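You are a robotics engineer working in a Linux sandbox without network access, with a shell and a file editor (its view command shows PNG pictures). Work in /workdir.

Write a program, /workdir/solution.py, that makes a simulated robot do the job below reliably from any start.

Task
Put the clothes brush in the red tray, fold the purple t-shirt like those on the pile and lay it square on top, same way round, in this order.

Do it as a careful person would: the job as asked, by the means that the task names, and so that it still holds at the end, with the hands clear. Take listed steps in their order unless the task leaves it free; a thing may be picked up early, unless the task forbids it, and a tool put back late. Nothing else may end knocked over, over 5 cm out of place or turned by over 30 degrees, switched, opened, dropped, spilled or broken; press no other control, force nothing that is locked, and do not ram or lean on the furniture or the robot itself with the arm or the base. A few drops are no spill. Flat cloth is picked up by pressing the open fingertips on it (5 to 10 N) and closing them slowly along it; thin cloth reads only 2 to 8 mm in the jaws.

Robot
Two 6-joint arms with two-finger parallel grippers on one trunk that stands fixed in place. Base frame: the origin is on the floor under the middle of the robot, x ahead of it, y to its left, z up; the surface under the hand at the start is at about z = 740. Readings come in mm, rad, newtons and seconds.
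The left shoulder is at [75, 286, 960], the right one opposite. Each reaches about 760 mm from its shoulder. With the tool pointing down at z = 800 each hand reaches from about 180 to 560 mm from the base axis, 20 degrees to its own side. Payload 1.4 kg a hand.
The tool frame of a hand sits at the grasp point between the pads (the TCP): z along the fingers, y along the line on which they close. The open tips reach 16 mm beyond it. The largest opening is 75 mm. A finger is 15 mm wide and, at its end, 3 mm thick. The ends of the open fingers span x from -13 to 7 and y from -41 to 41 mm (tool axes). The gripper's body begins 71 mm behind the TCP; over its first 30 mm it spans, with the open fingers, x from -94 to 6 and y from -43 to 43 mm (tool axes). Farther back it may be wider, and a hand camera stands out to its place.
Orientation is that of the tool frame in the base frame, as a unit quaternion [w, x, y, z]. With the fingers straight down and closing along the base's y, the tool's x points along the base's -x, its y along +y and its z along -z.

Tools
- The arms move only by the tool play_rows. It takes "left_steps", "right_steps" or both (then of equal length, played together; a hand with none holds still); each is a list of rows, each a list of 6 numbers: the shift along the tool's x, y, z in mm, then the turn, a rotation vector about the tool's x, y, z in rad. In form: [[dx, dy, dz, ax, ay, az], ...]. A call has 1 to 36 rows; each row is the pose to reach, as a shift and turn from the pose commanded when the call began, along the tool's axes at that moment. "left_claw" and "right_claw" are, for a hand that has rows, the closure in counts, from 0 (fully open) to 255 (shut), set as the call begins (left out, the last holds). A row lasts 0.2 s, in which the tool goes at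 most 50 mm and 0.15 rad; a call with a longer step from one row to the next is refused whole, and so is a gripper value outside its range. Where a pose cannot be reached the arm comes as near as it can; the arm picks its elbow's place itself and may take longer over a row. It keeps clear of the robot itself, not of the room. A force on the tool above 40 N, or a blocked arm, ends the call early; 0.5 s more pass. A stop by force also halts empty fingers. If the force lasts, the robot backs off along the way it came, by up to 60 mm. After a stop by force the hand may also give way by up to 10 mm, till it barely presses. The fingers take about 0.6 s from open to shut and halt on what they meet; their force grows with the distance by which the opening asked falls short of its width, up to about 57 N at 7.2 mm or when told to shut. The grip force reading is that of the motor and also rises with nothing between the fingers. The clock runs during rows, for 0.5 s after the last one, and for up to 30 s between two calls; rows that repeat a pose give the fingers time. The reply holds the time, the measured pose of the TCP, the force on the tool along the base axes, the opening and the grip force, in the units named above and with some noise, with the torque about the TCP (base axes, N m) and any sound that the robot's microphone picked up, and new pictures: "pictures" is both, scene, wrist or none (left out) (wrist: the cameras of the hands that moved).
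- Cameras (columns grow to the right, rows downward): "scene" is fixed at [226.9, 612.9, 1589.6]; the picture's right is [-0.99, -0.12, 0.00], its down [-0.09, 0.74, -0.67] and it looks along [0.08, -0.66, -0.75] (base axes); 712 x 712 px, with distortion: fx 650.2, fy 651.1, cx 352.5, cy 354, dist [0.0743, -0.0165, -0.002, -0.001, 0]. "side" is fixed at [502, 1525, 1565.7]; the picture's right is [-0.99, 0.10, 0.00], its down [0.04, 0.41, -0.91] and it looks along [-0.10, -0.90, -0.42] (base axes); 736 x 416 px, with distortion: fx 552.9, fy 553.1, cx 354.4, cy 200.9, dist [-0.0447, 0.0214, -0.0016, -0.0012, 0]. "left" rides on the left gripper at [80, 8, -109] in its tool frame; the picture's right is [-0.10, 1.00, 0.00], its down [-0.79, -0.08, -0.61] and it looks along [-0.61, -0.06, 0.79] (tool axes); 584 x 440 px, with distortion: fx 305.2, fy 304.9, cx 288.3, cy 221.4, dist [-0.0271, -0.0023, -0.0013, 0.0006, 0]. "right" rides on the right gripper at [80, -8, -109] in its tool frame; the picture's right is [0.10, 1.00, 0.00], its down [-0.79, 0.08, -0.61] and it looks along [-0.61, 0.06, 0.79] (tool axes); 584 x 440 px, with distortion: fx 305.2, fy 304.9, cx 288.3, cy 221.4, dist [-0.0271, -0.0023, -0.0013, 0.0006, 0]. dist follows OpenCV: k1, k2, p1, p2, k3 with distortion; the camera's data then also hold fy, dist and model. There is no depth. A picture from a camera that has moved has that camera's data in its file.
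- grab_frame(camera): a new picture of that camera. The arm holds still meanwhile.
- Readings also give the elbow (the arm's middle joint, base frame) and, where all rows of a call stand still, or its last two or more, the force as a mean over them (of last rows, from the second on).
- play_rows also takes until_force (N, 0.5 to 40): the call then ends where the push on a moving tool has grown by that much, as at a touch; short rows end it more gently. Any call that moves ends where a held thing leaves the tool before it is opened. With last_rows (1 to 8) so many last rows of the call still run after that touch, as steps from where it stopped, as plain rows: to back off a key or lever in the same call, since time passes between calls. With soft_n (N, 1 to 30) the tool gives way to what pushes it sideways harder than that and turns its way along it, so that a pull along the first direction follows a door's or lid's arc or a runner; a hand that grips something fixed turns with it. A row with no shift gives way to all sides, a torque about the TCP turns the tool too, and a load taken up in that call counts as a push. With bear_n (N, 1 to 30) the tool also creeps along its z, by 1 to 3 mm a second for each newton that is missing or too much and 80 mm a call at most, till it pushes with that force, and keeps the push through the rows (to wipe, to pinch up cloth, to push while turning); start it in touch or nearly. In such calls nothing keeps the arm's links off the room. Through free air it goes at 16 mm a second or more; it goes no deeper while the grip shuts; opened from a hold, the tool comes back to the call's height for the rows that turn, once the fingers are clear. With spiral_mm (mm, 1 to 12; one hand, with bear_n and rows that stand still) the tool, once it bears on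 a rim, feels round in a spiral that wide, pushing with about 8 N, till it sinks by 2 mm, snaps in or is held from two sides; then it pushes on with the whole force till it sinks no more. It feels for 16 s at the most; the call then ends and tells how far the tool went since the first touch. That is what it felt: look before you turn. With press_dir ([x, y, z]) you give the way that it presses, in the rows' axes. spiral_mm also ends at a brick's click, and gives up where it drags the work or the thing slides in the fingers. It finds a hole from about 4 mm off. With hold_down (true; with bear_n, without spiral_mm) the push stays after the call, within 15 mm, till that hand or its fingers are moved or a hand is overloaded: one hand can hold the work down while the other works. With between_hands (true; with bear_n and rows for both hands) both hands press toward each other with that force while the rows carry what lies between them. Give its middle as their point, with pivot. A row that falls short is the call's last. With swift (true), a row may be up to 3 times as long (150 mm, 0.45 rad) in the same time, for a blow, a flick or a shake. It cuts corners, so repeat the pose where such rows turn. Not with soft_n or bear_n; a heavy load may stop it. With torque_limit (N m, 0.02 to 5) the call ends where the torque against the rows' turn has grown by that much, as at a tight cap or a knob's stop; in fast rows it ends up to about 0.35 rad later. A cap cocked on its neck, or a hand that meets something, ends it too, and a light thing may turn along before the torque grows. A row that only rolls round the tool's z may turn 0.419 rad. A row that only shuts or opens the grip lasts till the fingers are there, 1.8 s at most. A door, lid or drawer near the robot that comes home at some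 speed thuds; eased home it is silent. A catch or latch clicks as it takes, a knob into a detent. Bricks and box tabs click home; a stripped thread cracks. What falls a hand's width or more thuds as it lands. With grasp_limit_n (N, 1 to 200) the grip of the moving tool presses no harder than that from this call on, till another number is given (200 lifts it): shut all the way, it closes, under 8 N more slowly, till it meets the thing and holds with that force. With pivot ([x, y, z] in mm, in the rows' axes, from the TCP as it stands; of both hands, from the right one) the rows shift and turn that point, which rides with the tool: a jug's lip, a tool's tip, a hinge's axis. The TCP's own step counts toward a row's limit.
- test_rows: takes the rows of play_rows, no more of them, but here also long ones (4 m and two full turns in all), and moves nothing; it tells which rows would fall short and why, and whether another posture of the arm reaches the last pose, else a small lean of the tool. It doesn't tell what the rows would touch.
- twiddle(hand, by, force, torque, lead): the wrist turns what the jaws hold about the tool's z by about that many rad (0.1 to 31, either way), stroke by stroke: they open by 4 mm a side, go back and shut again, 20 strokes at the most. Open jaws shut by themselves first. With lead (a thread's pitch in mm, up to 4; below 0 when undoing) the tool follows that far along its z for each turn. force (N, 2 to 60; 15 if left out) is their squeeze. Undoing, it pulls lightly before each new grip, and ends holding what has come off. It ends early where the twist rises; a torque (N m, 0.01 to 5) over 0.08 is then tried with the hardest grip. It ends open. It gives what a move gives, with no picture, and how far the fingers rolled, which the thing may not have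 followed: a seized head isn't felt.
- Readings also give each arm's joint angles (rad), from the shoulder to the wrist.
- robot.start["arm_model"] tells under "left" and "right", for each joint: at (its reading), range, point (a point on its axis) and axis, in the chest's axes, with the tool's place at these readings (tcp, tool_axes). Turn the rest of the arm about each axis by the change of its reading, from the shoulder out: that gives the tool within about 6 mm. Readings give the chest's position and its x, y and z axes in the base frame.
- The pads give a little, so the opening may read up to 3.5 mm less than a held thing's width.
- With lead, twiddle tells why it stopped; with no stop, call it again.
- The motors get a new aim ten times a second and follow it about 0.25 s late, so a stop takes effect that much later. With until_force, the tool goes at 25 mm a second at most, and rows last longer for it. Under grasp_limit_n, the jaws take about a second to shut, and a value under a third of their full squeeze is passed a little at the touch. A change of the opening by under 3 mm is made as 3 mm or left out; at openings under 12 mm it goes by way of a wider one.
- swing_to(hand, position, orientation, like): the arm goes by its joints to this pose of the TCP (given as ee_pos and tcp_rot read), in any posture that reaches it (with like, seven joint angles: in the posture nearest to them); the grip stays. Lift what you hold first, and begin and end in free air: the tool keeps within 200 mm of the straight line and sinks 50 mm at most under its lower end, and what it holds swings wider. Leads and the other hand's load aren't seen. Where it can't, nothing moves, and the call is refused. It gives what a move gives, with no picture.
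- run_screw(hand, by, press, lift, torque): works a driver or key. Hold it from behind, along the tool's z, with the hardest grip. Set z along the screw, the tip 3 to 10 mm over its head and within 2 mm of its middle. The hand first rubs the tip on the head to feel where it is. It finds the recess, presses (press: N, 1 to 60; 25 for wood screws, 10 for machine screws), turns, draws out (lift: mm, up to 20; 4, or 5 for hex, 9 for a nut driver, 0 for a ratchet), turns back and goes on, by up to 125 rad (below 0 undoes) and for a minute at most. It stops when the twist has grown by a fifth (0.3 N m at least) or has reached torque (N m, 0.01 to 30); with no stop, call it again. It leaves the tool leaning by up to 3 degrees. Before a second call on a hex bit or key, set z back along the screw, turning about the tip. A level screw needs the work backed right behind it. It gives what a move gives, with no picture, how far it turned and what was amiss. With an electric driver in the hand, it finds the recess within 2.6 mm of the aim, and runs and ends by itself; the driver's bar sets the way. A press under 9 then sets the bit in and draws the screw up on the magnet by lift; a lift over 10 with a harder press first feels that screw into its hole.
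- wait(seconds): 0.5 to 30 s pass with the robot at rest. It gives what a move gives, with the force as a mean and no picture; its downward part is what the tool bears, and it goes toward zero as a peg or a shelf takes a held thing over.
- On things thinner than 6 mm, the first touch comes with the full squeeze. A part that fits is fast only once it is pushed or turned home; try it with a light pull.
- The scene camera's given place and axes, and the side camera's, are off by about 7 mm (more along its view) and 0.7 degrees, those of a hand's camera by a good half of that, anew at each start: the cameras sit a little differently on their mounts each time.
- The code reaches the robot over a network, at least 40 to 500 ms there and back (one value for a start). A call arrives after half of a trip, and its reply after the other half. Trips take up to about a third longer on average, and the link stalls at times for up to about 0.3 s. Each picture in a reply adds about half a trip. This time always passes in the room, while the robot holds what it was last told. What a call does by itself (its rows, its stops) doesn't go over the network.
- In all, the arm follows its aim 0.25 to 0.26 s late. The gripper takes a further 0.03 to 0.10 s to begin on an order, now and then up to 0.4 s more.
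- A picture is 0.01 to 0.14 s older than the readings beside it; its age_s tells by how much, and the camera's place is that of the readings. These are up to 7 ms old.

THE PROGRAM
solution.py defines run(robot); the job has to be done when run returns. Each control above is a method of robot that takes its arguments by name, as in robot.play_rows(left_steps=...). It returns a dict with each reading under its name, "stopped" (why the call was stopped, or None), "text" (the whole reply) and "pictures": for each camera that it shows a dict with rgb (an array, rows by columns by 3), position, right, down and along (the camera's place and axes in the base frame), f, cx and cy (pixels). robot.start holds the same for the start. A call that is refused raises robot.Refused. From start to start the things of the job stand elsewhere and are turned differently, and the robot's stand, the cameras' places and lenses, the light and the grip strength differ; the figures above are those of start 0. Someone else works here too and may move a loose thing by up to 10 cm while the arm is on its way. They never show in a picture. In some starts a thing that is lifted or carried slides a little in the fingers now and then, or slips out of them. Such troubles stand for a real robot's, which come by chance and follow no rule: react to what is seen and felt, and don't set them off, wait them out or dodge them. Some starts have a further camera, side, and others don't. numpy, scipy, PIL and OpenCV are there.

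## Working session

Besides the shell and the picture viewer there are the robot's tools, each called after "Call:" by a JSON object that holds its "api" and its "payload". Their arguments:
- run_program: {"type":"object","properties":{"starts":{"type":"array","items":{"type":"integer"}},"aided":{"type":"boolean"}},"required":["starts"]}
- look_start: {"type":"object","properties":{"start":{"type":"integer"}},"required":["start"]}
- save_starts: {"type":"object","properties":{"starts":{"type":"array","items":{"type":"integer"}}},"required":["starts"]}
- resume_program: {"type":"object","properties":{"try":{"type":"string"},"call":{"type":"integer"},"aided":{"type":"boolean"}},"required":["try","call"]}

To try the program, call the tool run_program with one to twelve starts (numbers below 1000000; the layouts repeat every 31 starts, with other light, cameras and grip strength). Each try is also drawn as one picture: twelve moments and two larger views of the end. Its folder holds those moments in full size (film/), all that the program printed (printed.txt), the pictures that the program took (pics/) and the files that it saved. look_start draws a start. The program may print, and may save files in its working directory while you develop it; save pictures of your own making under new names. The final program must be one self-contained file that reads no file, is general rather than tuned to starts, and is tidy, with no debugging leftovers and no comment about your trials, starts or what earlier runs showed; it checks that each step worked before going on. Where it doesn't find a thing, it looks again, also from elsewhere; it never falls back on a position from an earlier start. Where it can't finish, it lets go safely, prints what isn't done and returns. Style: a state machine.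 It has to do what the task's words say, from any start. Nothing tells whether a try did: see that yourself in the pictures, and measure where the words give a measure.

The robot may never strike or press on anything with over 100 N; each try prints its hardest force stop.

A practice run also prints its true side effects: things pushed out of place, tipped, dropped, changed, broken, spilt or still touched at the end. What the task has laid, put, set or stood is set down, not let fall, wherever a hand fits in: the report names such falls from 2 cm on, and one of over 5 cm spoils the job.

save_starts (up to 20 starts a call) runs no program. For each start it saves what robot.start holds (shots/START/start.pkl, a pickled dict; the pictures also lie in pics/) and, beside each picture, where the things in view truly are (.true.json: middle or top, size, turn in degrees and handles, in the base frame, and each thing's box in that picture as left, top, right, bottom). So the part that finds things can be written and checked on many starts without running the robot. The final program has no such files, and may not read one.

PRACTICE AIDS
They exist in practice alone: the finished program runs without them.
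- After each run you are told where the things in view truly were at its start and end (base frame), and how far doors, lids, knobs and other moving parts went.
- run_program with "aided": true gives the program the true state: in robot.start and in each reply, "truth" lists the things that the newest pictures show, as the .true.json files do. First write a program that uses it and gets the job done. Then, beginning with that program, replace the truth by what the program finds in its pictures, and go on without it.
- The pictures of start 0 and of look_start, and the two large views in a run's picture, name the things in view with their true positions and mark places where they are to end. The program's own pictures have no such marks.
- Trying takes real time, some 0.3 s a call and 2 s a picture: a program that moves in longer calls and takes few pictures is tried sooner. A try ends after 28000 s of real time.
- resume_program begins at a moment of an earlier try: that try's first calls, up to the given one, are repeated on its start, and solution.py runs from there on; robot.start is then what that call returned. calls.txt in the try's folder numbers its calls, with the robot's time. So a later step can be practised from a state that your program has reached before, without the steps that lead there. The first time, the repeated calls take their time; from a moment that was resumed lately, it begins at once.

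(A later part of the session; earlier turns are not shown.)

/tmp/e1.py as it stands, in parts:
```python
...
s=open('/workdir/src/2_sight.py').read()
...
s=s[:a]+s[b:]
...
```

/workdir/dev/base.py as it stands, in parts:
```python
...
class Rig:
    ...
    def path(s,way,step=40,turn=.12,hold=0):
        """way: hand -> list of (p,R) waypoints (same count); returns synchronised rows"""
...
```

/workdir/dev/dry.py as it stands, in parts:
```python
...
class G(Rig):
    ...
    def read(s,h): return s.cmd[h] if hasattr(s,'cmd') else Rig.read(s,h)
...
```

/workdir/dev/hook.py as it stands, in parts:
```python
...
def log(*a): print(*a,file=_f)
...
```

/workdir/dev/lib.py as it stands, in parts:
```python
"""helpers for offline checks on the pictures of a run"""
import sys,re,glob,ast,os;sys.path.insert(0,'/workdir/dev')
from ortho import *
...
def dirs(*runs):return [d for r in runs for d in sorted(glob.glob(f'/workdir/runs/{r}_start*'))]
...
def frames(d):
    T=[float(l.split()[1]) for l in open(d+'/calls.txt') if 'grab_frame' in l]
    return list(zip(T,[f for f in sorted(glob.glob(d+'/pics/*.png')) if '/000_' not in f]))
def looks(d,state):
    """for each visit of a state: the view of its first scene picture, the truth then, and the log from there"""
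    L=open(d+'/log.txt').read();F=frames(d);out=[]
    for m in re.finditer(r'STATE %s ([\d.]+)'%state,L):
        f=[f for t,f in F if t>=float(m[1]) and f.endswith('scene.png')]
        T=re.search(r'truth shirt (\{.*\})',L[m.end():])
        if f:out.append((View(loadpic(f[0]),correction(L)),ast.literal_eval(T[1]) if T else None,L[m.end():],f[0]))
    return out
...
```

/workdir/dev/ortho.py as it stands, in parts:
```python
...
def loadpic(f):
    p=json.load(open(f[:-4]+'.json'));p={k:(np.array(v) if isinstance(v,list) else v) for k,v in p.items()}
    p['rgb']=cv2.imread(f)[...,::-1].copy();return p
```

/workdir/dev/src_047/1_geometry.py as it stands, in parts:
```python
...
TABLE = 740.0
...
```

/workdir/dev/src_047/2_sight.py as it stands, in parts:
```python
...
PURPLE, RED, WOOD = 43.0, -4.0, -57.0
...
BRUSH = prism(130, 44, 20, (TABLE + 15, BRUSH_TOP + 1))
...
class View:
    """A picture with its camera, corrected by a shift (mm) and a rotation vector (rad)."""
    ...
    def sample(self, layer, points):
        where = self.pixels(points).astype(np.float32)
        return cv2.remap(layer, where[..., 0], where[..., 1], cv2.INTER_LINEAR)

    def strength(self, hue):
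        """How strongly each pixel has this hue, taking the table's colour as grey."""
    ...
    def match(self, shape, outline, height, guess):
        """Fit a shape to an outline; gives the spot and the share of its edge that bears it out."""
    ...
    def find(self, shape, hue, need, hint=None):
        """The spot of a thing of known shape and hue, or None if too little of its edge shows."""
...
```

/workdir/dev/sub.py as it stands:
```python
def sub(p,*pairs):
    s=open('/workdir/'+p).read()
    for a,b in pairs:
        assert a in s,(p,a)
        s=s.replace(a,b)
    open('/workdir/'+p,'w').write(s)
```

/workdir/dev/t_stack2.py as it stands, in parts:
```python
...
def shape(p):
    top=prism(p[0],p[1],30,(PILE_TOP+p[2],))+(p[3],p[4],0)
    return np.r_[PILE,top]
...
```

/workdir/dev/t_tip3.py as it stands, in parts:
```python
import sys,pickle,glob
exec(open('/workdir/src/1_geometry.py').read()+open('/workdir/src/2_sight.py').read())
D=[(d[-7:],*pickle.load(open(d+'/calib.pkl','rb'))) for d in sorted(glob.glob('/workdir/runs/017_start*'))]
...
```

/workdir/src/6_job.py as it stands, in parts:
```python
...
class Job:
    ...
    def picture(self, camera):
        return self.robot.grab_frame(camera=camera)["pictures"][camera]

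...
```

```bash
cd /workdir; awk '/STATE find_brush/,/STATE find_flat_shirt/' runs/047_start2146/log.txt | grep -v "truth shirt\|truth folded\|truth red\|find \['tray\|find \['pile\|find \['shirt" | cut -c1-190 | head -90
```

```text
STATE find_brush 40.7 cpu 2.3
[22] move<travel<park<look rows=22 t=45.8 real=6 stop=None
    right tip [  84.7 -574.   904.6] off [ 1.  -2.3  0.3] lag [0. 0. 0.] rot [-0.3 -0.3  0.2] F [0.4, -2.8, 0.2] w 0.0 34.4
find ['brush'] [ 715.8 -304.9  -64.7] 1.0
   truth clothes brush [715.0, -314.0, 757.0] 116.0 0
STATE pass_brush 45.8 cpu 2.9
[23] move<travel<take_brush<pass_brush rows=22 t=51.7 real=6 stop=None
    right tip [ 725.1 -311.3  809.8] off [-0.9  0.  -0.6] lag [0. 0. 0.] rot [0.  0.2 0.2] F [-11.0, -0.3, 0.4] w 74.4 0.0
has_moved ('brush',) False
find ['brush'] [ 719.6 -307.2  -64.6] 1.0
centred right [2.2 1.  0. ]
[24] move<take_brush<pass_brush<g rows=4 t=53.4 real=2 stop=None
    right tip [ 739.5 -310.   786.1] off [11.3  0.3 25.6] lag [ 0.9 -0.   0.3] rot [ 0.  -3.   0.1] F [0.5, -0.2, 2.0] w 74.4 0.0
TROUBLE pass_brush a finger came down on the brush
STATE let_go 53.4 cpu 3.4
[25] grip<open_hands<let_go<g rows=1 t=54.4 real=1 stop=None
    left tip [ 82.1 573.4 901.4] off [-1.7  1.6 -2.9] lag [0. 0. 0.] rot [-0.2  0.2 -0.2] F [0.7, 0.2, 0.2] w 22.0 0.1
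[26] move<rise<let_go<g rows=7 t=56.4 real=2 stop=None
    right tip [ 707.5 -310.5  916.1] off [ 3.  -0.7  0.1] lag [ 0.9 -0.   0.3] rot [-0.1 -0.2 -0. ] F [8.8, 2.0, 1.6] w 74.4 0.0
[27] move<travel<park<let_go rows=21 t=61.2 real=5 stop=None
    right tip [  84.8 -575.9  904.9] off [ 1.  -4.2  0.7] lag [0. 0. 0.] rot [-0.1  0.1  0.1] F [0.8, -0.9, -0.7] w 74.4 0.0
STATE find_brush 61.2 cpu 3.4
find ['brush'] [ 723.9 -305.1  -60.4] 1.0
   truth clothes brush [723.0, -313.0, 757.0] 120.0 0
STATE pass_brush 61.2 cpu 3.8
[28] move<travel<take_brush<pass_brush rows=23 t=67.0 real=6 stop=None
    right tip [ 732.8 -308.1  810.8] off [-1.8  2.5  0.4] lag [0. 0. 0.] rot [0.2 0.2 0.7] F [-10.9, 0.1, -0.5] w 74.4 0.0
has_moved ('brush',) False
find ['brush'] [ 726.3 -306.1  -60.4] 1.0
centred right [1.4 0.8 0. ]
[29] move<take_brush<pass_brush<g rows=4 t=68.7 real=2 stop=None
    right tip [ 747.5 -308.8  786. ] off [11.5  1.  25.6] lag [ 1.8 -2.5 -0.2] rot [-0.  -2.6  0.2] F [-7.1, -0.5, 2.8] w 74.4 0.1
TROUBLE pass_brush a finger came down on the brush
STATE let_go 68.7 cpu 4.2
[30] move<rise<let_go<g rows=7 t=70.6 real=2 stop=None
    right tip [ 715.1 -310.   911.7] off [ 2.7 -1.4 -4.3] lag [ 1.8 -2.5 -0.2] rot [-0.1  0.3  0.2] F [5.2, -0.8, 0.0] w 74.4 0.0
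[31] move<travel<park<let_go rows=21 t=75.5 real=5 stop=None
    right tip [  84.8 -576.1  903.8] off [ 1.  -4.3 -0.4] lag [0. 0. 0.] rot [-0.2 -0.   0.1] F [0.1, 2.2, -1.2] w 74.4 0.0
STATE find_brush 75.5 cpu 4.2
find ['brush'] [ 731.4 -305.5  -57. ] 1.0
   truth clothes brush [730.0, -314.0, 757.0] 123.0 0
STATE pass_brush 75.5 cpu 4.9
[32] move<travel<take_brush<pass_brush rows=23 t=81.8 real=6 stop=None
    right tip [ 727.4 -286.6  809.3] off [0.8 1.1 1. ] lag [0. 0. 0.] rot [ 0.  -0.1  0.2] F [-9.8, -1.3, 0.5] w 74.4 0.1
has_moved ('brush',) False
find ['brush'] [ 733.4 -304.7  -57.2] 1.0
centred right [1.9 1.2 0. ]
[33] move<take_brush<pass_brush<g rows=4 t=83.5 real=1 stop=None
    right tip [ 729.5 -286.8  765.1] off [ 1.1 -0.3  6.8] lag [-0.8 -1.1 -0.5] rot [-0.1 -0.6  0.1] F [-7.2, -0.2, 1.1] w 74.4 0.0
[34] grip<take_brush<pass_brush<g rows=1 t=85.1 real=2 stop=None
    right tip [ 731.6 -286.3  766.7] off [3.1 0.2 8.4] lag [-0.8 -1.1 -0.5] rot [ 0.  -1.   0.2] F [1.1, -0.4, 2.3] w 43.2 53.4
[35] move<shift<pass_brush<g rows=3 t=86.3 real=2 stop=None
    right tip [ 719.2 -287.   775.3] off [ -9.3  -0.5 -18. ] lag [-0.8 -1.1 -0.5] rot [-0.4  2.1  0.1] F [2.2, 0.4, -1.6] w 43.2 52.4
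[36] move<pass_brush<g<<module> rows=19 t=90.7 real=6 stop=None
    right tip [397.6  50.4 803.6] off [-3.2 -4.6 10.3] lag [-0.8 -1.1 17.5] rot [-0.9  0.9 -0.2] F [0.1, -0.2, 0.3] w 43.2 52.8
[37] move<set_brush_down<pass_brush<g rows=4 t=92.3 real=7 stop=None
    right tip [406.8  61.1 774.8] off [ 6.   6.1 10.3] lag [2.4 3.5 0. ] rot [ 1.2 -1.  -0.2] F [-2.7, -2.8, 1.7] w 42.4 49.2
[38] grip<set_brush_down<pass_brush<g rows=1 t=94.1 real=6 stop=None
    right tip [407.1  61.9 775.4] off [ 6.3  6.8 10.9] lag [2.4 3.5 0. ] rot [ 1.3 -1.1 -0. ] F [0.1, 0.4, 0.2] w 62.4 0.0
[39] move<shift<set_brush_down<pass_brush rows=5 t=95.6 real=1 stop=None
    right tip [403.9  56.  891.3] off [ 3.1  1.  -3.2] lag [2.4 3.5 0. ] rot [-0.5  0.3  0.1] F [-0.9, -1.3, -2.5] w 62.4 0.1
STATE find_brush 95.6 cpu 5.3
[40] move<travel<park<look rows=24 t=101.0 real=5 stop=None
    right tip [  83.7 -573.6  904. ] off [-0.1 -1.8 -0.2] lag [0. 0. 0.] rot [-0.2  0.3  0.1] F [0.6, -2.9, 0.8] w 62.4 0.1
find ['brush'] [430.5  65.9  27.4] 1.0
   truth clothes brush [431.0, 70.0, 760.0] 207.0 0
STATE brush_to_tray 101.0 cpu 5.8
[41] move<travel<take_brush<brush_to_tray rows=18 t=105.7 real=5 stop=None
    left tip [428.1  68.6 804.9] off [-2.5  2.6  1.9] lag [0. 0. 0.] rot [ 0.2  0.2 -0.1] F [-2.1, 1.1, 0.4] w 74.8 0.0
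has_moved ('brush',) False
find ['brush'] [436.1  69.1  27.1] 1.0
centred left [-0.1  0.3  0. ]
[42] move<take_brush<brush_to_tray<g rows=4 t=107.4 real=2 stop=None
    left tip [435.4  65.4 756.7] off [ 5.  -0.9  3.7] lag [ 2.5 -2.6 -0.9] rot [-0.1 -0.4  0. ] F [0.6, 0.7, 0.8] w 74.8 0.0
[43] grip<take_brush<brush_to_tray<g rows=1 t=109.0 real=5 stop=None
    left tip [434.2  65.8 754.9] off [ 3.8 -0.4  1.9] lag [ 2.5 -2.6 -0.9] rot [ 0.1 -0.2  0. ] F [-0.7, 0.3, -0.1] w 43.2 53.0
[44] move<shift<brush_to_tray<g rows=3 t=110.2 real=4 stop=None
    left tip [432.6  66.6 787.5] off [ 2.2  0.3 -7.5] lag [ 2.5 -2.6 -0.9] rot [0.4 0.6 0.1] F [-0.1, -0.5, -1.0] w 43.2 52.3
[45] move<brush_to_tray<g<<module> rows=14 t=113.6 real=5 stop=None
    left tip [314.  386.1 802.4] off [ 3.2 -4.4  5.5] lag [ 2.5 -2.6  6.6] rot [-0.   0.2  0. ] F [4.5, 0.4, -1.3] w 43.2 52.5
has_moved ('tray',) False
[46] move<set_brush_down<brush_to_tray<g rows=5 t=115.3 real=2 stop=None
    left tip [311.5 390.9 759.1] off [0.6 0.4 6.2] lag [-0.7  1.8  0. ] rot [ 0.2 -0.2 -0.1] F [-0.7, -1.4, 5.8] w 43.2 51.1
[47] grip<set_brush_down<brush_to_tray<g rows=1 t=116.3 real=1 stop=None
    left tip [310.1 390.5 756.1] off [-0.7 -0.1  3.2] lag [-0.7  1.8  0. ] rot [-0.1  0.2  0. ] F [-1.2, 0.4, 1.3] w 62.0 0.1
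[48] move<shift<set_brush_down<brush_to_tray rows=5 t=117.9 real=1 stop=None
    left tip [309.  390.8 878.8] off [-1.8  0.2 -4.1] lag [-0.7  1.8  0. ] rot [-0.2  0.5  0. ] F [-0.5, -0.6, -1.0] w 62.0 0.0
STATE find_brush 117.9 cpu 6.1
[49] move<travel<park<look rows=11 t=120.7 real=2 stop=None
    left tip [ 84.5 572.2 903.2] off [ 0.7  0.4 -1. ] lag [0. 0. 0.] rot [-0.3 -0.  -0.4] F [1.1, 3.4, 0.6] w 62.0 0.2
```

```bash
cd /workdir; python3 -c "
from PIL import Image
a=Image.open('runs/047_start2147/pics/083_scene.png');b=Image.open('runs/047_start2147/pics/086_left.png')
import glob
print(sorted(glob.glob('runs/047_start2146/pics/*right.png')))
c=Image.new('RGB',(712+584,712));c.paste(a,(0,0));c.paste(b,(712,0));c.save('view/a.png')"; cat src/1_geometry.py; cat src/3_motion.py
```

```text
['runs/047_start2146/pics/000_right.png', 'runs/047_start2146/pics/021_right.png', 'runs/047_start2146/pics/041_right.png', 'runs/047_start2146/pics/051_right.png', 'runs/047_start2146/pics/060_right.png', 'runs/047_start2146/pics/150_right.png']
"""Put the brush in the tray, fold the t-shirt and lay it square on the pile.

Lengths are in mm and angles in degrees, in the robot's base frame.
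A pose is (position, rotation matrix) of a TCP; a spot is (x, y, heading) on the table.
"""
import itertools
import re
from collections import Counter

import cv2
import numpy as np
from scipy.optimize import least_squares
from scipy.spatial import cKDTree
from scipy.spatial.transform import Rotation

HANDS = ("left", "right")
SIDE = {"left": 1, "right": -1}
ARM_BASE = {"left": np.array([60.0, 300.0]), "right": np.array([60.0, -300.0])}
DOWN = np.diag([-1.0, 1.0, -1.0])
UP = np.array([0.0, 0.0, 1.0])
TIP = np.array([0.0, 0.0, 16.0])
WRIST = np.array([-44.1, 0.0, -166.4])
WRIST_LINK = 73.9
HAND_CAMERA = np.array([80.0, 0.0, -109.0])
HAND_BODY = np.array([(x, y, z) for x in (6.0, -44, -94) for y in (-43, 0, 43) for z in (-71, -101)])

TABLE = 740.0
CLOTH = TABLE + 2
BRUSH_TOP = TABLE + 34
TRAY_FLOOR = TABLE + 4
PILE_TOP = TABLE + 41
PILE_LENGTH, PILE_WIDTH = 244.0, 215.0


class Trouble(Exception):
    """A step did not go as it should."""


# ---------------------------------------------------------------- geometry

def turn(axis, angle):
    c, s = np.cos(np.radians(angle)), np.sin(np.radians(angle))
    return np.array({"x": [[1, 0, 0], [0, c, -s], [0, s, c]],
                     "y": [[c, 0, s], [0, 1, 0], [-s, 0, c]],
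                     "z": [[c, -s, 0], [s, c, 0], [0, 0, 1]]}[axis])


def facing(heading, lean=0.0, roll=0.0):
    """Fingers down and closing across the heading, leaning ahead and rolled to the left."""
    return turn("z", heading) @ turn("x", roll) @ turn("y", -lean) @ DOWN


def bearing(vector):
    return float(np.degrees(np.arctan2(vector[1], vector[0])))


def azimuth(hand, point):
    return bearing(np.asarray(point)[:2] - ARM_BASE[hand])


def nearest_axis(heading, wanted):
    """Of a line's two headings, the one nearer to the wanted heading."""
    return wanted + (heading - wanted + 90) % 180 - 90


def at(spot, ahead=0.0, left=0.0):
    return spot[:2] + turn("z", spot[2])[:2, :2] @ [ahead, left]


def local(spot, points):
    return (np.asarray(points)[..., :2] - spot[:2]) @ turn("z", spot[2])[:2, :2]


def apart(a, b):
    return float(np.hypot(a[0] - b[0], a[1] - b[1]))


def tip_of(pose):
    return pose[0] + pose[1] @ TIP


def tips_at(point, height, rotation):
    """The pose with the finger ends over a point and their lowest edge at a height."""
    return np.r_[point[:2], height + 7 * abs(rotation[2, 0])] - rotation @ TIP, rotation


def moved(pose, shift):
    return pose[0] + shift, pose[1]


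def posture(hand, pose):
    """The arm at a pose: its leeway, and the places of its joints from the base to the wrist."""
    position, rotation = pose
    fingers = rotation[:, 2]
    wrist = position + rotation @ WRIST
    outward, across, _ = turn("z", azimuth(hand, wrist)).T
    link = fingers - across * (fingers @ across)
    link /= np.linalg.norm(link)
    root = np.r_[ARM_BASE[hand], 960] + 20 * outward
    line = wrist - WRIST_LINK * link - root
    upper, fore, span = 264.0, 252.2, np.linalg.norm(line)
    elbow = np.arccos(np.clip((upper ** 2 + fore ** 2 - span ** 2) / (2 * upper * fore), -1, 1))
    rise = np.arctan2(line[2], line @ outward) + np.arccos(
        np.clip((upper ** 2 + span ** 2 - fore ** 2) / (2 * upper * span), -1, 1))
    shoulder, bend = np.pi / 2 - rise, elbow - 0.2402
    pitch = rise + bend - np.pi - np.arctan2(link[2], link @ outward)
    sway = np.arcsin(np.clip(fingers @ across, -1, 1))
    hinge = np.cross(link, across)
    twist = np.arctan2(np.cross(hinge, rotation[:, 0]) @ fingers, -hinge @ rotation[:, 0])
    limits = (2.059 - shoulder, shoulder + 1.536, bend - 0.035, 3.054 - bend,
              1.536 - abs(pitch), 1.536 - abs(sway), 2.059 - abs(twist))
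    joints = [root - 100 * UP, root, root + upper * (np.cos(rise) * outward + np.sin(rise) * UP),
              root + line, wrist]
    return min((upper + fore - span) / 3, np.degrees(min(limits))), joints


def wrist_axes(hand, pose):
    """The axes of the wrist's three joints at a pose, as columns."""
    fingers = pose[1][:, 2]
    across = turn("z", azimuth(hand, pose[0] + pose[1] @ WRIST))[:, 1]
    hinge = np.cross(fingers, across)
    return np.c_[across, hinge / np.linalg.norm(hinge), fingers]


def wrist_levers(hand, pose):
    """How the finger ends move with each of the wrist's three joints, as columns."""
    axes = wrist_axes(hand, pose)
    reach = pose[1] @ (TIP - WRIST)
    return np.cross(axes.T, [reach + WRIST_LINK * np.cross(axes[:, 0], axes[:, 1]), reach, reach]).T


def tip_error(hand, pose, wrist_error):
    """How far the finger ends lie from their reading, given how far the wrist's joints do.

    An arm reads true with its fingers down, straight ahead of its base.
    """
    ahead = np.r_[ARM_BASE[hand] + (400, 0), TABLE], DOWN
    return (wrist_levers(hand, pose) - wrist_levers(hand, ahead)) @ (wrist_error * (0.95, 0.75, 1))


def leeway(hand, pose, lifts=(0,)):
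    """How far a pose lies inside the arm's range: degrees to a joint limit or spare reach / 3."""
    return min(posture(hand, moved(pose, lift * UP))[0] for lift in lifts)


def sight_clearance(eye, targets, hand, pose):
    """How far the lines of sight to the targets pass from the arm and the hand's body."""
    joints = posture(hand, pose)[1]
    links = np.concatenate([np.linspace(a, b, 7) for a, b in zip(joints, joints[1:])])
    body = pose[0] + np.r_[HAND_BODY, [HAND_CAMERA, (40, 0, -115)]] @ pose[1].T
    lines = np.atleast_2d(targets) - eye
    lines /= np.linalg.norm(lines, axis=1, keepdims=True)
    gaps = [np.linalg.norm(np.cross(points[:, None] - eye, lines), axis=2).min(0) for points in (links, body)]
    return np.minimum(gaps[0] - 55, gaps[1] - 25)


def over_pile(pile, points, margin):
    return np.all(abs(local(pile, points)) < np.array([PILE_LENGTH, PILE_WIDTH]) / 2 + margin, axis=-1)


def hand_clear(pose, pile):
    """Whether the hand's body and camera stay off the table and the pile."""
    points = pose[0] + np.r_[HAND_BODY, [HAND_CAMERA]] @ pose[1].T
    points[-1, 2] -= 16
    return bool(np.all(points[:, 2] > np.where(over_pile(pile, points, 20), PILE_TOP + 10, TABLE + 16)))


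# ---------------------------------------------------------------- motion

OPEN, SHUT = 0, 255
ROW_SHIFT, ROW_TURN, ROWS_PER_CALL = 49.0, 0.147, 36


def claw_for(opening):
    return int(np.clip(round((75 - opening) * 255 / 75), OPEN, SHUT))


def parking_pose(hand, eye):
    """A pose out to the hand's own side that hides the least of the table from the camera."""
    table = np.array([(x, y, TABLE) for x in range(190, 780, 50) for y in range(-600, 500, 50)])
    poses = [(np.r_[at(np.r_[ARM_BASE[hand], SIDE[hand] * heading], radius), 920], facing(SIDE[hand] * heading, 10))
             for heading, radius in ((85, 270), (100, 270), (115, 400), (130, 420))]
    return min(poses, key=lambda pose: np.sum(sight_clearance(eye, table, hand, pose) < 0))


def drawn_back(hand, pose):
    """A pose above the given one and nearer to the arm's base, to come in from."""
    return moved(pose, turn("z", azimuth(hand, pose[0])) @ (-35, 0, 105))


def pressed(hand, pose, depth):
    """The aim that presses the fingertips straight down at a pose, though the soft arm gives way outward."""
    give = 0.33 * turn("z", azimuth(hand, pose[0]))[:2, 0] + 0.38 * pose[1][:2, 2]
    return moved(pose, -depth * np.r_[give, 1])


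def between(start, end, share):
    rotation = Rotation.from_matrix(start[1].T @ end[1]).as_rotvec() * share
    return start[0] + (end[0] - start[0]) * share, start[1] @ Rotation.from_rotvec(rotation).as_matrix()


def around(hand, start, end, share):
    """Like between, but on an arc round the arm's base."""
    base = np.r_[ARM_BASE[hand], 0]
    angles = [azimuth(hand, pose[0]) for pose in (start, end)]
    ends = [(turn("z", -a) @ (p - base), turn("z", -a) @ r) for a, (p, r) in zip(angles, (start, end))]
    position, rotation = between(*ends, share)
    swing = turn("z", angles[0] + (angles[1] - angles[0]) * share)
    return base + swing @ position, swing @ rotation


def strides(start, end, step):
    angle = np.arccos(np.clip((np.trace(start[1].T @ end[1]) - 1) / 2, -1, 1))
    return max(np.linalg.norm(end[0] - start[0]) / step, angle / ROW_TURN)


class Arms:
    """Takes the hands through poses. A way maps each moving hand to a list of poses.

    A hand's goal is where it should truly be; its aim is what the motors were last told.
    """

    def __init__(self, robot):
        self.robot = robot
        self.reply = robot.start
        self.offset = {hand: np.zeros(3) for hand in HANDS}
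        self.wrist_error = {hand: np.zeros(3) for hand in HANDS}
        self.aim = {hand: self.reading(hand) for hand in HANDS}
        self.goal = dict(self.aim)
        self.lag = {hand: np.zeros(3) for hand in HANDS}
        self.claw = {hand: OPEN for hand in HANDS}
        self.astray = set()
        eye = np.asarray(robot.start["pictures"]["scene"]["position"])
        self.parking = {hand: parking_pose(hand, eye) for hand in HANDS}

    def reading(self, hand):
        w, x, y, z = self.reply[hand + "_tcp_rot"]
        return np.array(self.reply[hand + "_ee_pos"]), Rotation.from_quat([x, y, z, w]).as_matrix()

    def error(self, hand, pose):
        return tip_error(hand, pose, self.wrist_error[hand]) + self.offset[hand]

    def pose(self, hand):
        """The reading, moved to where the fingers truly are."""
        reading = self.reading(hand)
        return moved(reading, self.error(hand, reading))

    def as_read(self, hand, pose):
        return moved(pose, -self.error(hand, pose))

    def levelled(self, hand, pose, depth):
        """The pose turned about the finger ends so that both bear alike, pressed down by a depth."""
        error = wrist_axes(hand, pose) @ (self.wrist_error[hand] - (np.radians(0.05 * depth), 0, 0))
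        axis = np.cross(pose[1][:, 1], UP)
        rotation = Rotation.from_rotvec(-axis * (axis @ error)).as_matrix() @ pose[1]
        return tip_of(pose) - rotation @ TIP, rotation

    def opening(self, hand):
        return self.reply[hand + "_gripper_width"]

    def miss(self, hand):
        return tip_of(self.goal[hand]) - tip_of(self.pose(hand))

    def steps(self, way):
        """Rows for play_rows: shifts and turns from the commanded pose, in its axes."""
        rows = {}
        for hand, poses in way.items():
            origin, axes = self.aim[hand]
            rows[hand + "_steps"] = [np.r_[axes.T @ (p - origin), Rotation.from_matrix(axes.T @ r).as_rotvec()]
                                     .tolist() for p, r in poses]
        return rows

    def play(self, way, claw=None, **options):
        if claw is not None:
            options.update({hand + "_claw": claw for hand in way})
            self.claw.update({hand: claw for hand in way})
        self.reply = self.robot.play_rows(**self.steps(way), **options)
        short = re.search(r"out of reach[^(]*\(row (\d+):.*short by ([\d.]+) mm", self.reply["text"])
        for hand, poses in way.items():
            self.aim[hand] = poses[int(short[1]) - 1 if short else -1]
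            if self.reply["stopped"] or short and float(short[2]) > 15:
                self.aim[hand] = self.reading(hand)
        if self.reply["stopped"] or short:
            self.astray.update(way)
        if self.reply["stopped"]:
            raise Trouble(f"the move was stopped: {self.reply['stopped']}")
        return not short

    def move(self, way, step=ROW_SHIFT, hold=0, claw=None, arc=False, **options):
        """Go through the way's poses, all hands in step; False if a pose was out of reach."""
        rows = {hand: [self.aim[hand]] for hand in way}
        for poses in zip(*way.values()):
            legs = {hand: (rows[hand][-1], self.as_read(hand, moved(pose, self.lag[hand])))
                    for hand, pose in zip(way, poses)}
            count = max(1, int(np.ceil(max(strides(*leg, step) for leg in legs.values()))))
            while True:
                shares = np.arange(1, count + 1) / count
                new = {hand: [around(hand, *leg, s) if arc else between(*leg, s) for s in shares]
                       for hand, leg in legs.items()}
                excess = max(strides(a, b, step) for hand in way
                             for a, b in zip([rows[hand][-1]] + new[hand], new[hand]))
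                if excess <= 1.001:
                    break
                count += 1
            for hand in way:
                rows[hand] += new[hand]
        rows = {hand: poses[1:] + poses[-1:] * hold for hand, poses in rows.items()}
        self.goal.update({hand: poses[-1] for hand, poses in way.items()})
        total = len(next(iter(rows.values())))
        return all(self.play({hand: poses[first:first + ROWS_PER_CALL] for hand, poses in rows.items()},
                             claw, **options) for first in range(0, total, ROWS_PER_CALL))

    def travel(self, way, **options):
        """A long move through free air."""
        for hand in way:
            self.lag[hand] = np.zeros(3)
        return self.move(way, arc=True, **options)

    def shift(self, hands, shift, **options):
        return self.move({hand: [moved(self.goal[hand], shift)] for hand in hands}, **options)

    def allow_for_lag(self, hands, share=(1, 1, 1)):
        """The soft joints rest off their aim: from now on, aim beyond by as much."""
        for hand in hands:
            self.lag[hand] = np.clip(self.lag[hand] + self.miss(hand) * share, -25, 25)

    def settle(self, hand, direction, tolerance):
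        """Make up what the hand lacks of its goal along a direction."""
        lack = self.miss(hand) @ direction
        if abs(lack) > tolerance:
            self.lag[hand] = self.lag[hand] + lack * direction
            self.shift([hand], 0)

    def feel_down(self, hand, pose):
        """Lower the fingertips until they rest; gives how far below the pose that is."""
        for depth in (2, 14, 26):
            self.move({hand: [pressed(hand, pose, depth)]}, step=12)
            if self.miss(hand)[2] < -8.5:
                break
        return pose[0][2] - self.pose(hand)[0][2]

    def grip(self, hands, claw, **options):
        self.play({hand: [self.aim[hand]] for hand in hands}, claw, **options)

    def park(self, hands=HANDS):
        """Take the hands out of the camera's way; there, a lost command is set anew."""
        way = {hand: [self.parking[hand]] for hand in hands if apart(self.pose(hand)[0], self.parking[hand][0]) > 45}
        if way:
            self.travel(way)
        for hand in sorted(self.astray.intersection(hands)):
            position, rotation = self.parking[hand]
            x, y, z, w = Rotation.from_matrix(rotation).as_quat()
            self.reply = self.robot.swing_to(hand=hand, position=position.tolist(), orientation=[w, x, y, z])
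            self.aim[hand] = self.goal[hand] = self.parking[hand]
            self.astray.discard(hand)
```

View /workdir/view/a.png

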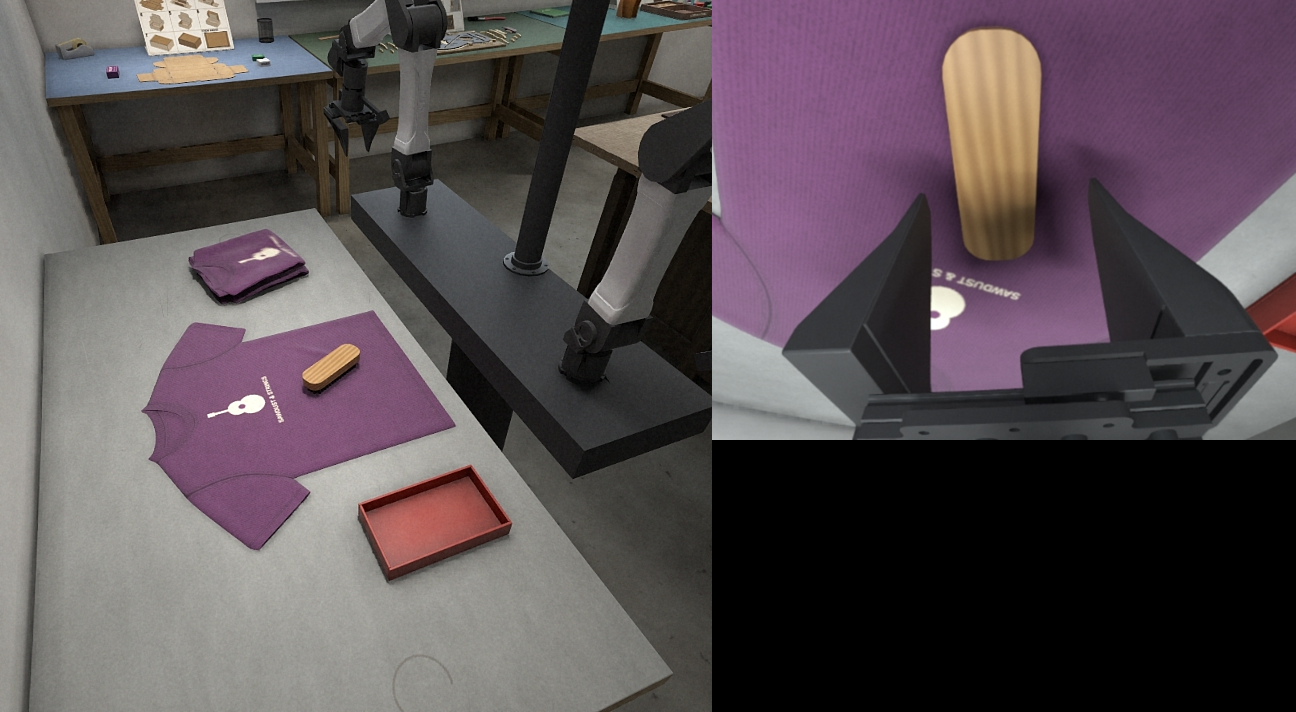

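```bash
cd /workdir; cat dev/lib.py | head -60; cat > dev/t_mask.py <<'E'
import sys;sys.path.insert(0,'/workdir/dev')
from lib import *
import json
from PIL import Image
def pic(p):
    d=json.load(open(p+'.json'));d['rgb']=np.array(Image.open(p+'.png').convert('RGB'));return d
out=[]
for p in sys.argv[1:]:
    v=View(pic(p),np.zeros(6));s=v.strength(WOOD)
    im=v.picture['rgb'].copy();im[s>0.22]=(0,255,0)
    print(p,v.find(BRUSH,WOOD,0.3))
    out.append(np.pad(im,((0,712-im.shape[0]),(0,0),(0,0))))
Image.fromarray(np.hstack(out)).save('view/a.png')
E
python3 dev/t_mask.py runs/047_start2147/pics/083_scene runs/047_start2147/pics/086_left
```

```text
"""helpers for offline checks on the pictures of a run"""
import sys,re,glob,ast,os;sys.path.insert(0,'/workdir/dev')
from ortho import *
exec(''.join(open(f).read() for f in sorted(glob.glob('/workdir/src/[0-9]_*.py'))))
np.set_printoptions(precision=1,suppress=True,linewidth=200)
def dirs(*runs):return [d for r in runs for d in sorted(glob.glob(f'/workdir/runs/{r}_start*'))]
def correction(L):
    m=re.search(r'calib \[(.*?)\] \[(.*?)\]',L);return np.r_[np.array(m[1].split(),float),np.radians(np.array(m[2].split(),float))]
def frames(d):
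    T=[float(l.split()[1]) for l in open(d+'/calls.txt') if 'grab_frame' in l]
    return list(zip(T,[f for f in sorted(glob.glob(d+'/pics/*.png')) if '/000_' not in f]))
def looks(d,state):
    """for each visit of a state: the view of its first scene picture, the truth then, and the log from there"""
    L=open(d+'/log.txt').read();F=frames(d);out=[]
    for m in re.finditer(r'STATE %s ([\d.]+)'%state,L):
        f=[f for t,f in F if t>=float(m[1]) and f.endswith('scene.png')]
        T=re.search(r'truth shirt (\{.*\})',L[m.end():])
        if f:out.append((View(loadpic(f[0]),correction(L)),ast.literal_eval(T[1]) if T else None,L[m.end():],f[0]))
    return out
def flat(view,x0,x1,y0,y1,s,z=742):
    X,Y=np.meshgrid(np.arange(x1,x0,-1/s),np.arange(y1,y0,-1/s),indexing='ij')
    im=view.sample(view.picture['rgb'],np.stack([X,Y,np.full_like(X,z)],-1))[...,::-1].astype(np.float32)
    im=(np.clip(im/np.percentile(im,90)*.85,0,1)**.75*255).astype(np.uint8).copy()
    return im,lambda p:np.round((np.array([y1,x1])-np.asarray(p)[...,1::-1])*s).astype(np.int32)
def sheet(ims,cols,out='/workdir/view/a.png'):
    while len(ims)%cols:ims.append(ims[0]*0)
    cv2.imwrite(out,np.vstack([np.hstack(ims[i:i+cols]) for i in range(0,len(ims),cols)]))
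def label(im,t):cv2.putText(im,t,(3,14),0,.5,(0,0,255),1)
runs/047_start2147/pics/083_scene [386.2  49.9  29.1]
runs/047_start2147/pics/086_left [396.8 345.9  -2.3]
```

View /workdir/view/a.png

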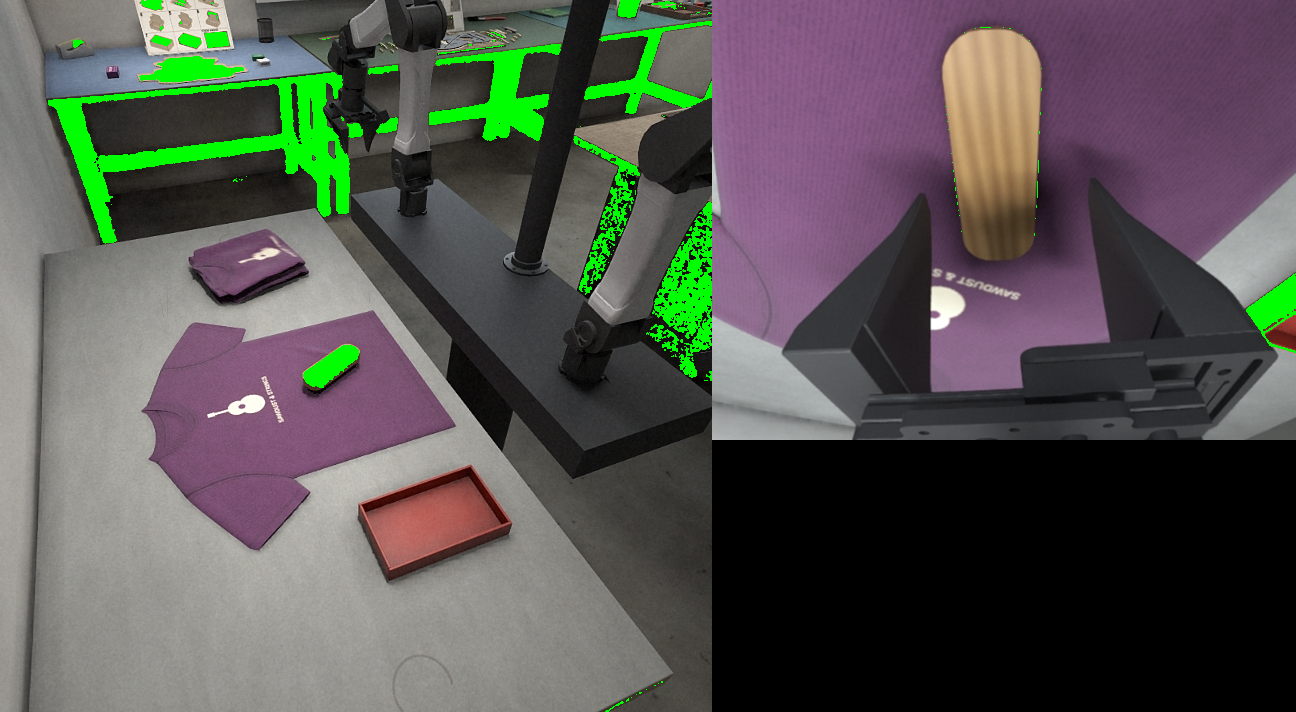

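```bash
cd /workdir; cat > dev/t_bstat.py <<'E'
import sys;sys.path.insert(0,'/workdir/dev')
from lib import *
from collections import defaultdict
S=defaultdict(list)
for d in dirs(*sys.argv[1:]):
    L=open(d+'/log.txt').read().split('\n');st=None
    for i,l in enumerate(L):
        if l.startswith('STATE'):st=l.split()[1]
        m=re.match(r"find \['brush'\] (None|\[.*\]) ([\d.]+)",l)
        if m:
            key=st
            if st in('find_brush','check_tray') and m[1]!='None':
                p=np.array(m[1][1:-1].split(),float);key='scene '+('tray' if p[1]>200 else 'shirt' if p[0]<520 and p[1]>-150 else 'table')
            S[key].append((float(m[2]),d[-4:]))
for k,v in S.items():
    a=np.array([x[0] for x in v]);print(k,len(a),np.percentile(a,[0,5,10,25,50]).round(2).tolist(),[x for x in sorted(v) if x[0]<.8][:14])
E
python3 dev/t_bstat.py 039 040 045 046 047
cat > dev/t_cast.py <<'E'
import sys;sys.path.insert(0,'/workdir/dev')
from lib import *
C={}
for d in sorted(glob.glob('/workdir/shots/*'))[:400]:
    for cam in ('scene','left','right','side'):
        f=glob.glob(d+f'/pics/*{cam}.png')
        if not f:continue
        v=View(loadpic(f[0]),np.zeros(6))
        light=np.log(cv2.GaussianBlur(v.picture["rgb"].astype(np.float32), (0, 0), 0.7) + 6)
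        light[..., ::2] -= light[..., 1:2]
        grid = np.stack(np.meshgrid(np.arange(200, 800, 15.0), np.arange(-650, 550, 15.0), TABLE), -1)
        table = v.sample(light, grid[:, :, 0]).reshape(-1, 3);table = table[table[:, 1] > 1]
        grey = np.median(table[table[:, 1] > np.median(table[:, 1])], axis=0)
        C.setdefault(cam,[]).append(grey)
np.set_printoptions(precision=3)
for k,a in C.items():a=np.array(a);print(k,len(a));print(np.percentile(a,[0,1,5,50,95,99,100],axis=0).T)
E
python3 dev/t_cast.py
```

```text
scene table 79 [1.0, 1.0, 1.0, 1.0, 1.0] []
pass_brush 65 [0.92, 0.97, 0.98, 1.0, 1.0] []
scene shirt 63 [0.58, 0.7, 0.83, 0.91, 1.0] [(0.58, '2147'), (0.63, '2147'), (0.68, '2147'), (0.7, '2150'), (0.71, '2140'), (0.76, '2134')]
brush_to_tray 63 [0.0, 0.0, 0.0, 0.5, 1.0] [(0.0, '2099'), (0.0, '2106'), (0.0, '2116'), (0.0, '2118'), (0.0, '2119'), (0.0, '2125'), (0.0, '2127'), (0.0, '2129'), (0.0, '2130'), (0.0, '2149'), (0.0, '2152'), (0.23, '2131'), (0.24, '2132'), (0.49, '2111')]
scene tray 118 [0.97, 1.0, 1.0, 1.0, 1.0] []
scene 71
[[-0.054 -0.05  -0.037  0.021  0.059  0.069  0.079]
 [ 4.84   4.864  4.896  5.022  5.218  5.263  5.319]
 [-0.127 -0.111 -0.1   -0.047  0.011  0.025  0.044]]
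left 71
[[-0.038 -0.034 -0.025  0.021  0.085  0.232  0.24 ]
 [ 4.633  4.66   4.774  4.969  5.161  5.185  5.19 ]
 [-0.12  -0.114 -0.094 -0.041  0.02   0.047  0.087]]
right 71
[[-0.124 -0.106 -0.04   0.017  0.076  0.105  0.112]
 [ 4.556  4.699  4.822  4.989  5.221  5.524  5.563]
 [-0.133 -0.126 -0.098 -0.042  0.028  0.05   0.059]]
side 71
[[-0.1   -0.058 -0.032  0.014  0.059  0.09   0.117]
 [ 4.779  4.781  4.8    5.02   5.181  5.342  5.369]
 [-0.14  -0.118 -0.106 -0.04   0.024  0.039  0.048]]
```

```bash
cd /workdir; cat > dev/t_side.py <<'E'
import sys;sys.path.insert(0,'/workdir/dev')
from lib import *
v=View(loadpic('runs/047_start2147/pics/083_scene.png'),np.zeros(6));v.strength(WOOD)
t=v.tint
np.set_printoptions(precision=2,linewidth=220)
for x in (320,335,345):
    print(x);ys=np.arange(345,398,2)
    print(np.degrees(np.arctan2(t[ys,x,1],t[ys,x,0])).round().astype(int));print(np.hypot(*t[ys,x].T));print(v.picture['rgb'][ys,x,1])
cv2.imwrite('view/a.png',cv2.resize(v.picture['rgb'][330:410,290:375,::-1],None,fx=8,fy=8,interpolation=cv2.INTER_NEAREST))
E
python3 dev/t_side.py
```

```text
320
[ 42  43  43  43  43  43  37   0 -46 -56 -56 -55 -55 -56 -54 -56 -55 -55 -53 -47 -39 -38 -27  26  41  42  42]
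[0.46 0.45 0.42 0.45 0.51 0.51 0.49 0.32 0.34 0.38 0.42 0.43 0.4  0.43 0.38 0.41 0.39 0.39 0.38 0.56 0.5  0.45 0.37 0.47 0.56 0.43 0.48]
[ 91  91 100  96  80  84  78 101 165 184 164 159 181 151 184 162 174 179 169  42  45  47  32  12   6  58  71]
335
[ 41  33 -16 -52 -54 -55 -55 -55 -57 -56 -55 -55 -54 -51 -48 -38 -30 -20  35  43  41  41  42  41  41  42  42]
[0.46 0.46 0.29 0.36 0.43 0.4  0.43 0.44 0.41 0.44 0.41 0.4  0.41 0.38 0.6  0.49 0.41 0.4  0.45 0.41 0.48 0.47 0.48 0.5  0.51 0.51 0.51]
[ 95  80 137 183 146 178 160 152 178 154 168 178 149 171  45  54  55   1   0  47  45  71  78  81  75  79  83]
345
[-47 -56 -56 -56 -55 -57 -55 -55 -55 -53 -53 -39 -29 -29  24  42  43  42  43  42  42  41  41  42  42  41  41]
[0.33 0.37 0.4  0.41 0.39 0.43 0.4  0.42 0.43 0.37 0.57 0.52 0.4  0.38 0.52 0.44 0.55 0.51 0.48 0.5  0.51 0.5  0.5  0.5  0.51 0.52 0.5 ]
[157 179 166 157 184 154 173 170 152 187  42  54  59  33   0  45  39  56  74  77  78  84  83  85  82  86  86]
```

View /workdir/view/a.png

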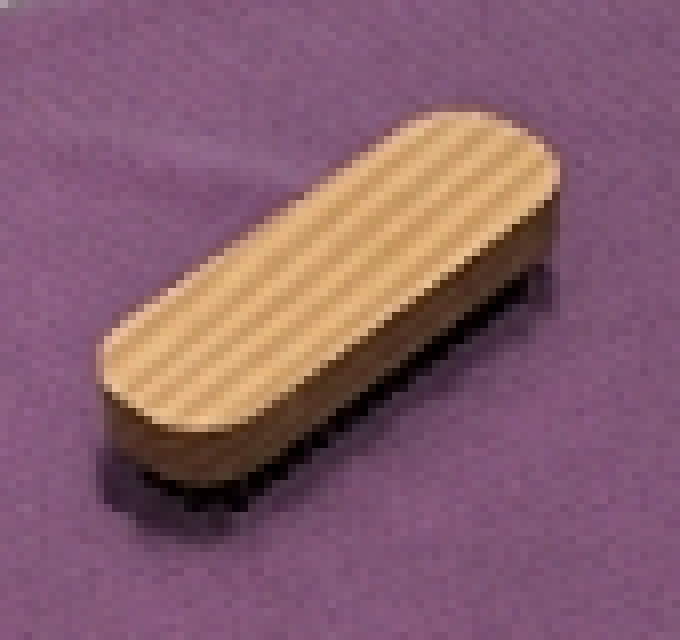

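```bash
cd /workdir; python3 - <<'E'
import sys;sys.path.insert(0,'dev')
from sub import sub
sub('src/2_sight.py',("""            table = table[table[:, 1] > 1]
            grey = np.median(table[table[:, 1] > np.median(table[:, 1])], axis=0)
""","""            table = table[(table[:, 1] > 3.5) & (np.hypot(table[:, 0], table[:, 2]) < 0.22)]
            grey = np.median(table[table[:, 1] >= np.median(table[:, 1])], axis=0) if len(table) > 30 else 0
"""))
E
cat > dev/t_wood.py <<'E'
import sys;sys.path.insert(0,'/workdir/dev')
from lib import *
from collections import defaultdict
_m=View.match
def m(self,*a):
    r=_m(self,*a);self.share=max(self.share,r[1]);return r
View.match=m
HU=[float(x) for x in sys.argv[1].split(',')]
S=defaultdict(list)
for d in dirs(*sys.argv[2:]):
    for v,T,L,f in looks(d,'find_brush'):
        t=re.search(r'truth clothes brush \[(.*?)\] (\S+)',L);p=np.array(t[1].split(','),float)
        key='tray' if p[1]>200 else 'shirt' if p[0]<520 and p[1]>-150 else 'table'
        for h in HU:
            v.share=0;s=v.find(BRUSH,h,.3)
            S[key,h].append((v.share,*(s[:2]-p[:2] if s is not None else (99,99))))
    L=open(d+'/log.txt').read()
    for t,f in frames(d):
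        m_=[x for x in re.finditer(r'STATE (\w+) ([\d.]+)',L) if float(x[2])<=t][-1]
        if m_[1] in('pass_brush','brush_to_tray') and not f.endswith('scene.png'):
            tr=re.findall(r'truth clothes brush \[(.*?)\] (\S+)',L[:m_.start()])[-1];p=np.array(tr[0].split(','),float)
            v=View(loadpic(f),np.zeros(6))
            for h in HU:
                v.share=0;s=v.find(BRUSH,h,.3,np.r_[p[:2],float(tr[1])])
                S[m_[1],h].append((v.share,*(s[:2]-p[:2] if s is not None else (99,99))))
np.set_printoptions(precision=2)
for k in sorted(S):
    a=np.array(S[k]);print(k,len(a),np.percentile(a[:,0],[0,5,10,25]),'err',a[:,1:].mean(0),a[:,1:].std(0),abs(a[:,1:]).max(0))
E
timeout 570 python3 dev/t_wood.py -57,-52,-48 040 045 046 047
```

```text
('brush_to_tray', -57.0) 49 [0.87 0.96 1.   1.  ] err [ 0.59 -2.6 ] [3.51 6.21] [ 9.89 15.54]
('brush_to_tray', -52.0) 49 [0.86 0.95 1.   1.  ] err [ 0.69 -2.56] [3.55 6.22] [ 9.82 15.55]
('brush_to_tray', -48.0) 49 [0.86 0.94 0.99 1.  ] err [ 0.78 -2.53] [3.54 6.22] [ 9.63 15.53]
('pass_brush', -57.0) 53 [0.52 0.66 0.83 0.93] err [1.5  0.98] [17.34 13.29] [51.15 49.98]
('pass_brush', -52.0) 53 [0.52 0.66 0.83 0.93] err [1.52 0.97] [17.33 13.29] [51.12 49.95]
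('pass_brush', -48.0) 53 [0.52 0.66 0.83 0.93] err [1.52 0.97] [17.33 13.29] [51.12 49.95]
('shirt', -57.0) 51 [0.58 0.7  0.76 0.91] err [ 1.38 -0.98] [1.97 3.72] [6.57 8.33]
('shirt', -52.0) 51 [0.88 0.93 0.98 1.  ] err [ 1.17 -1.32] [1.89 3.68] [6.42 8.38]
('shirt', -48.0) 51 [0.99 1.   1.   1.  ] err [ 1.03 -1.33] [1.93 3.7 ] [6.44 8.57]
('table', -57.0) 63 [1. 1. 1. 1.] err [1.09 2.11] [2.57 4.18] [ 7.68 10.97]
('table', -52.0) 63 [1. 1. 1. 1.] err [1.07 2.2 ] [2.57 4.2 ] [ 7.64 11.09]
('table', -48.0) 63 [1. 1. 1. 1.] err [1.05 2.25] [2.58 4.19] [ 7.61 11.09]
('tray', -57.0) 48 [1. 1. 1. 1.] err [-0.02 -1.3 ] [3.   5.77] [ 6.04 14.68]
('tray', -52.0) 48 [0.81 1.   1.   1.  ] err [ 0.04 -1.01] [3.08 6.  ] [ 6.31 16.04]
('tray', -48.0) 48 [0.72 0.91 1.   1.  ] err [ 0.05 -0.77] [3.12 6.22] [ 6.53 17.18]
```

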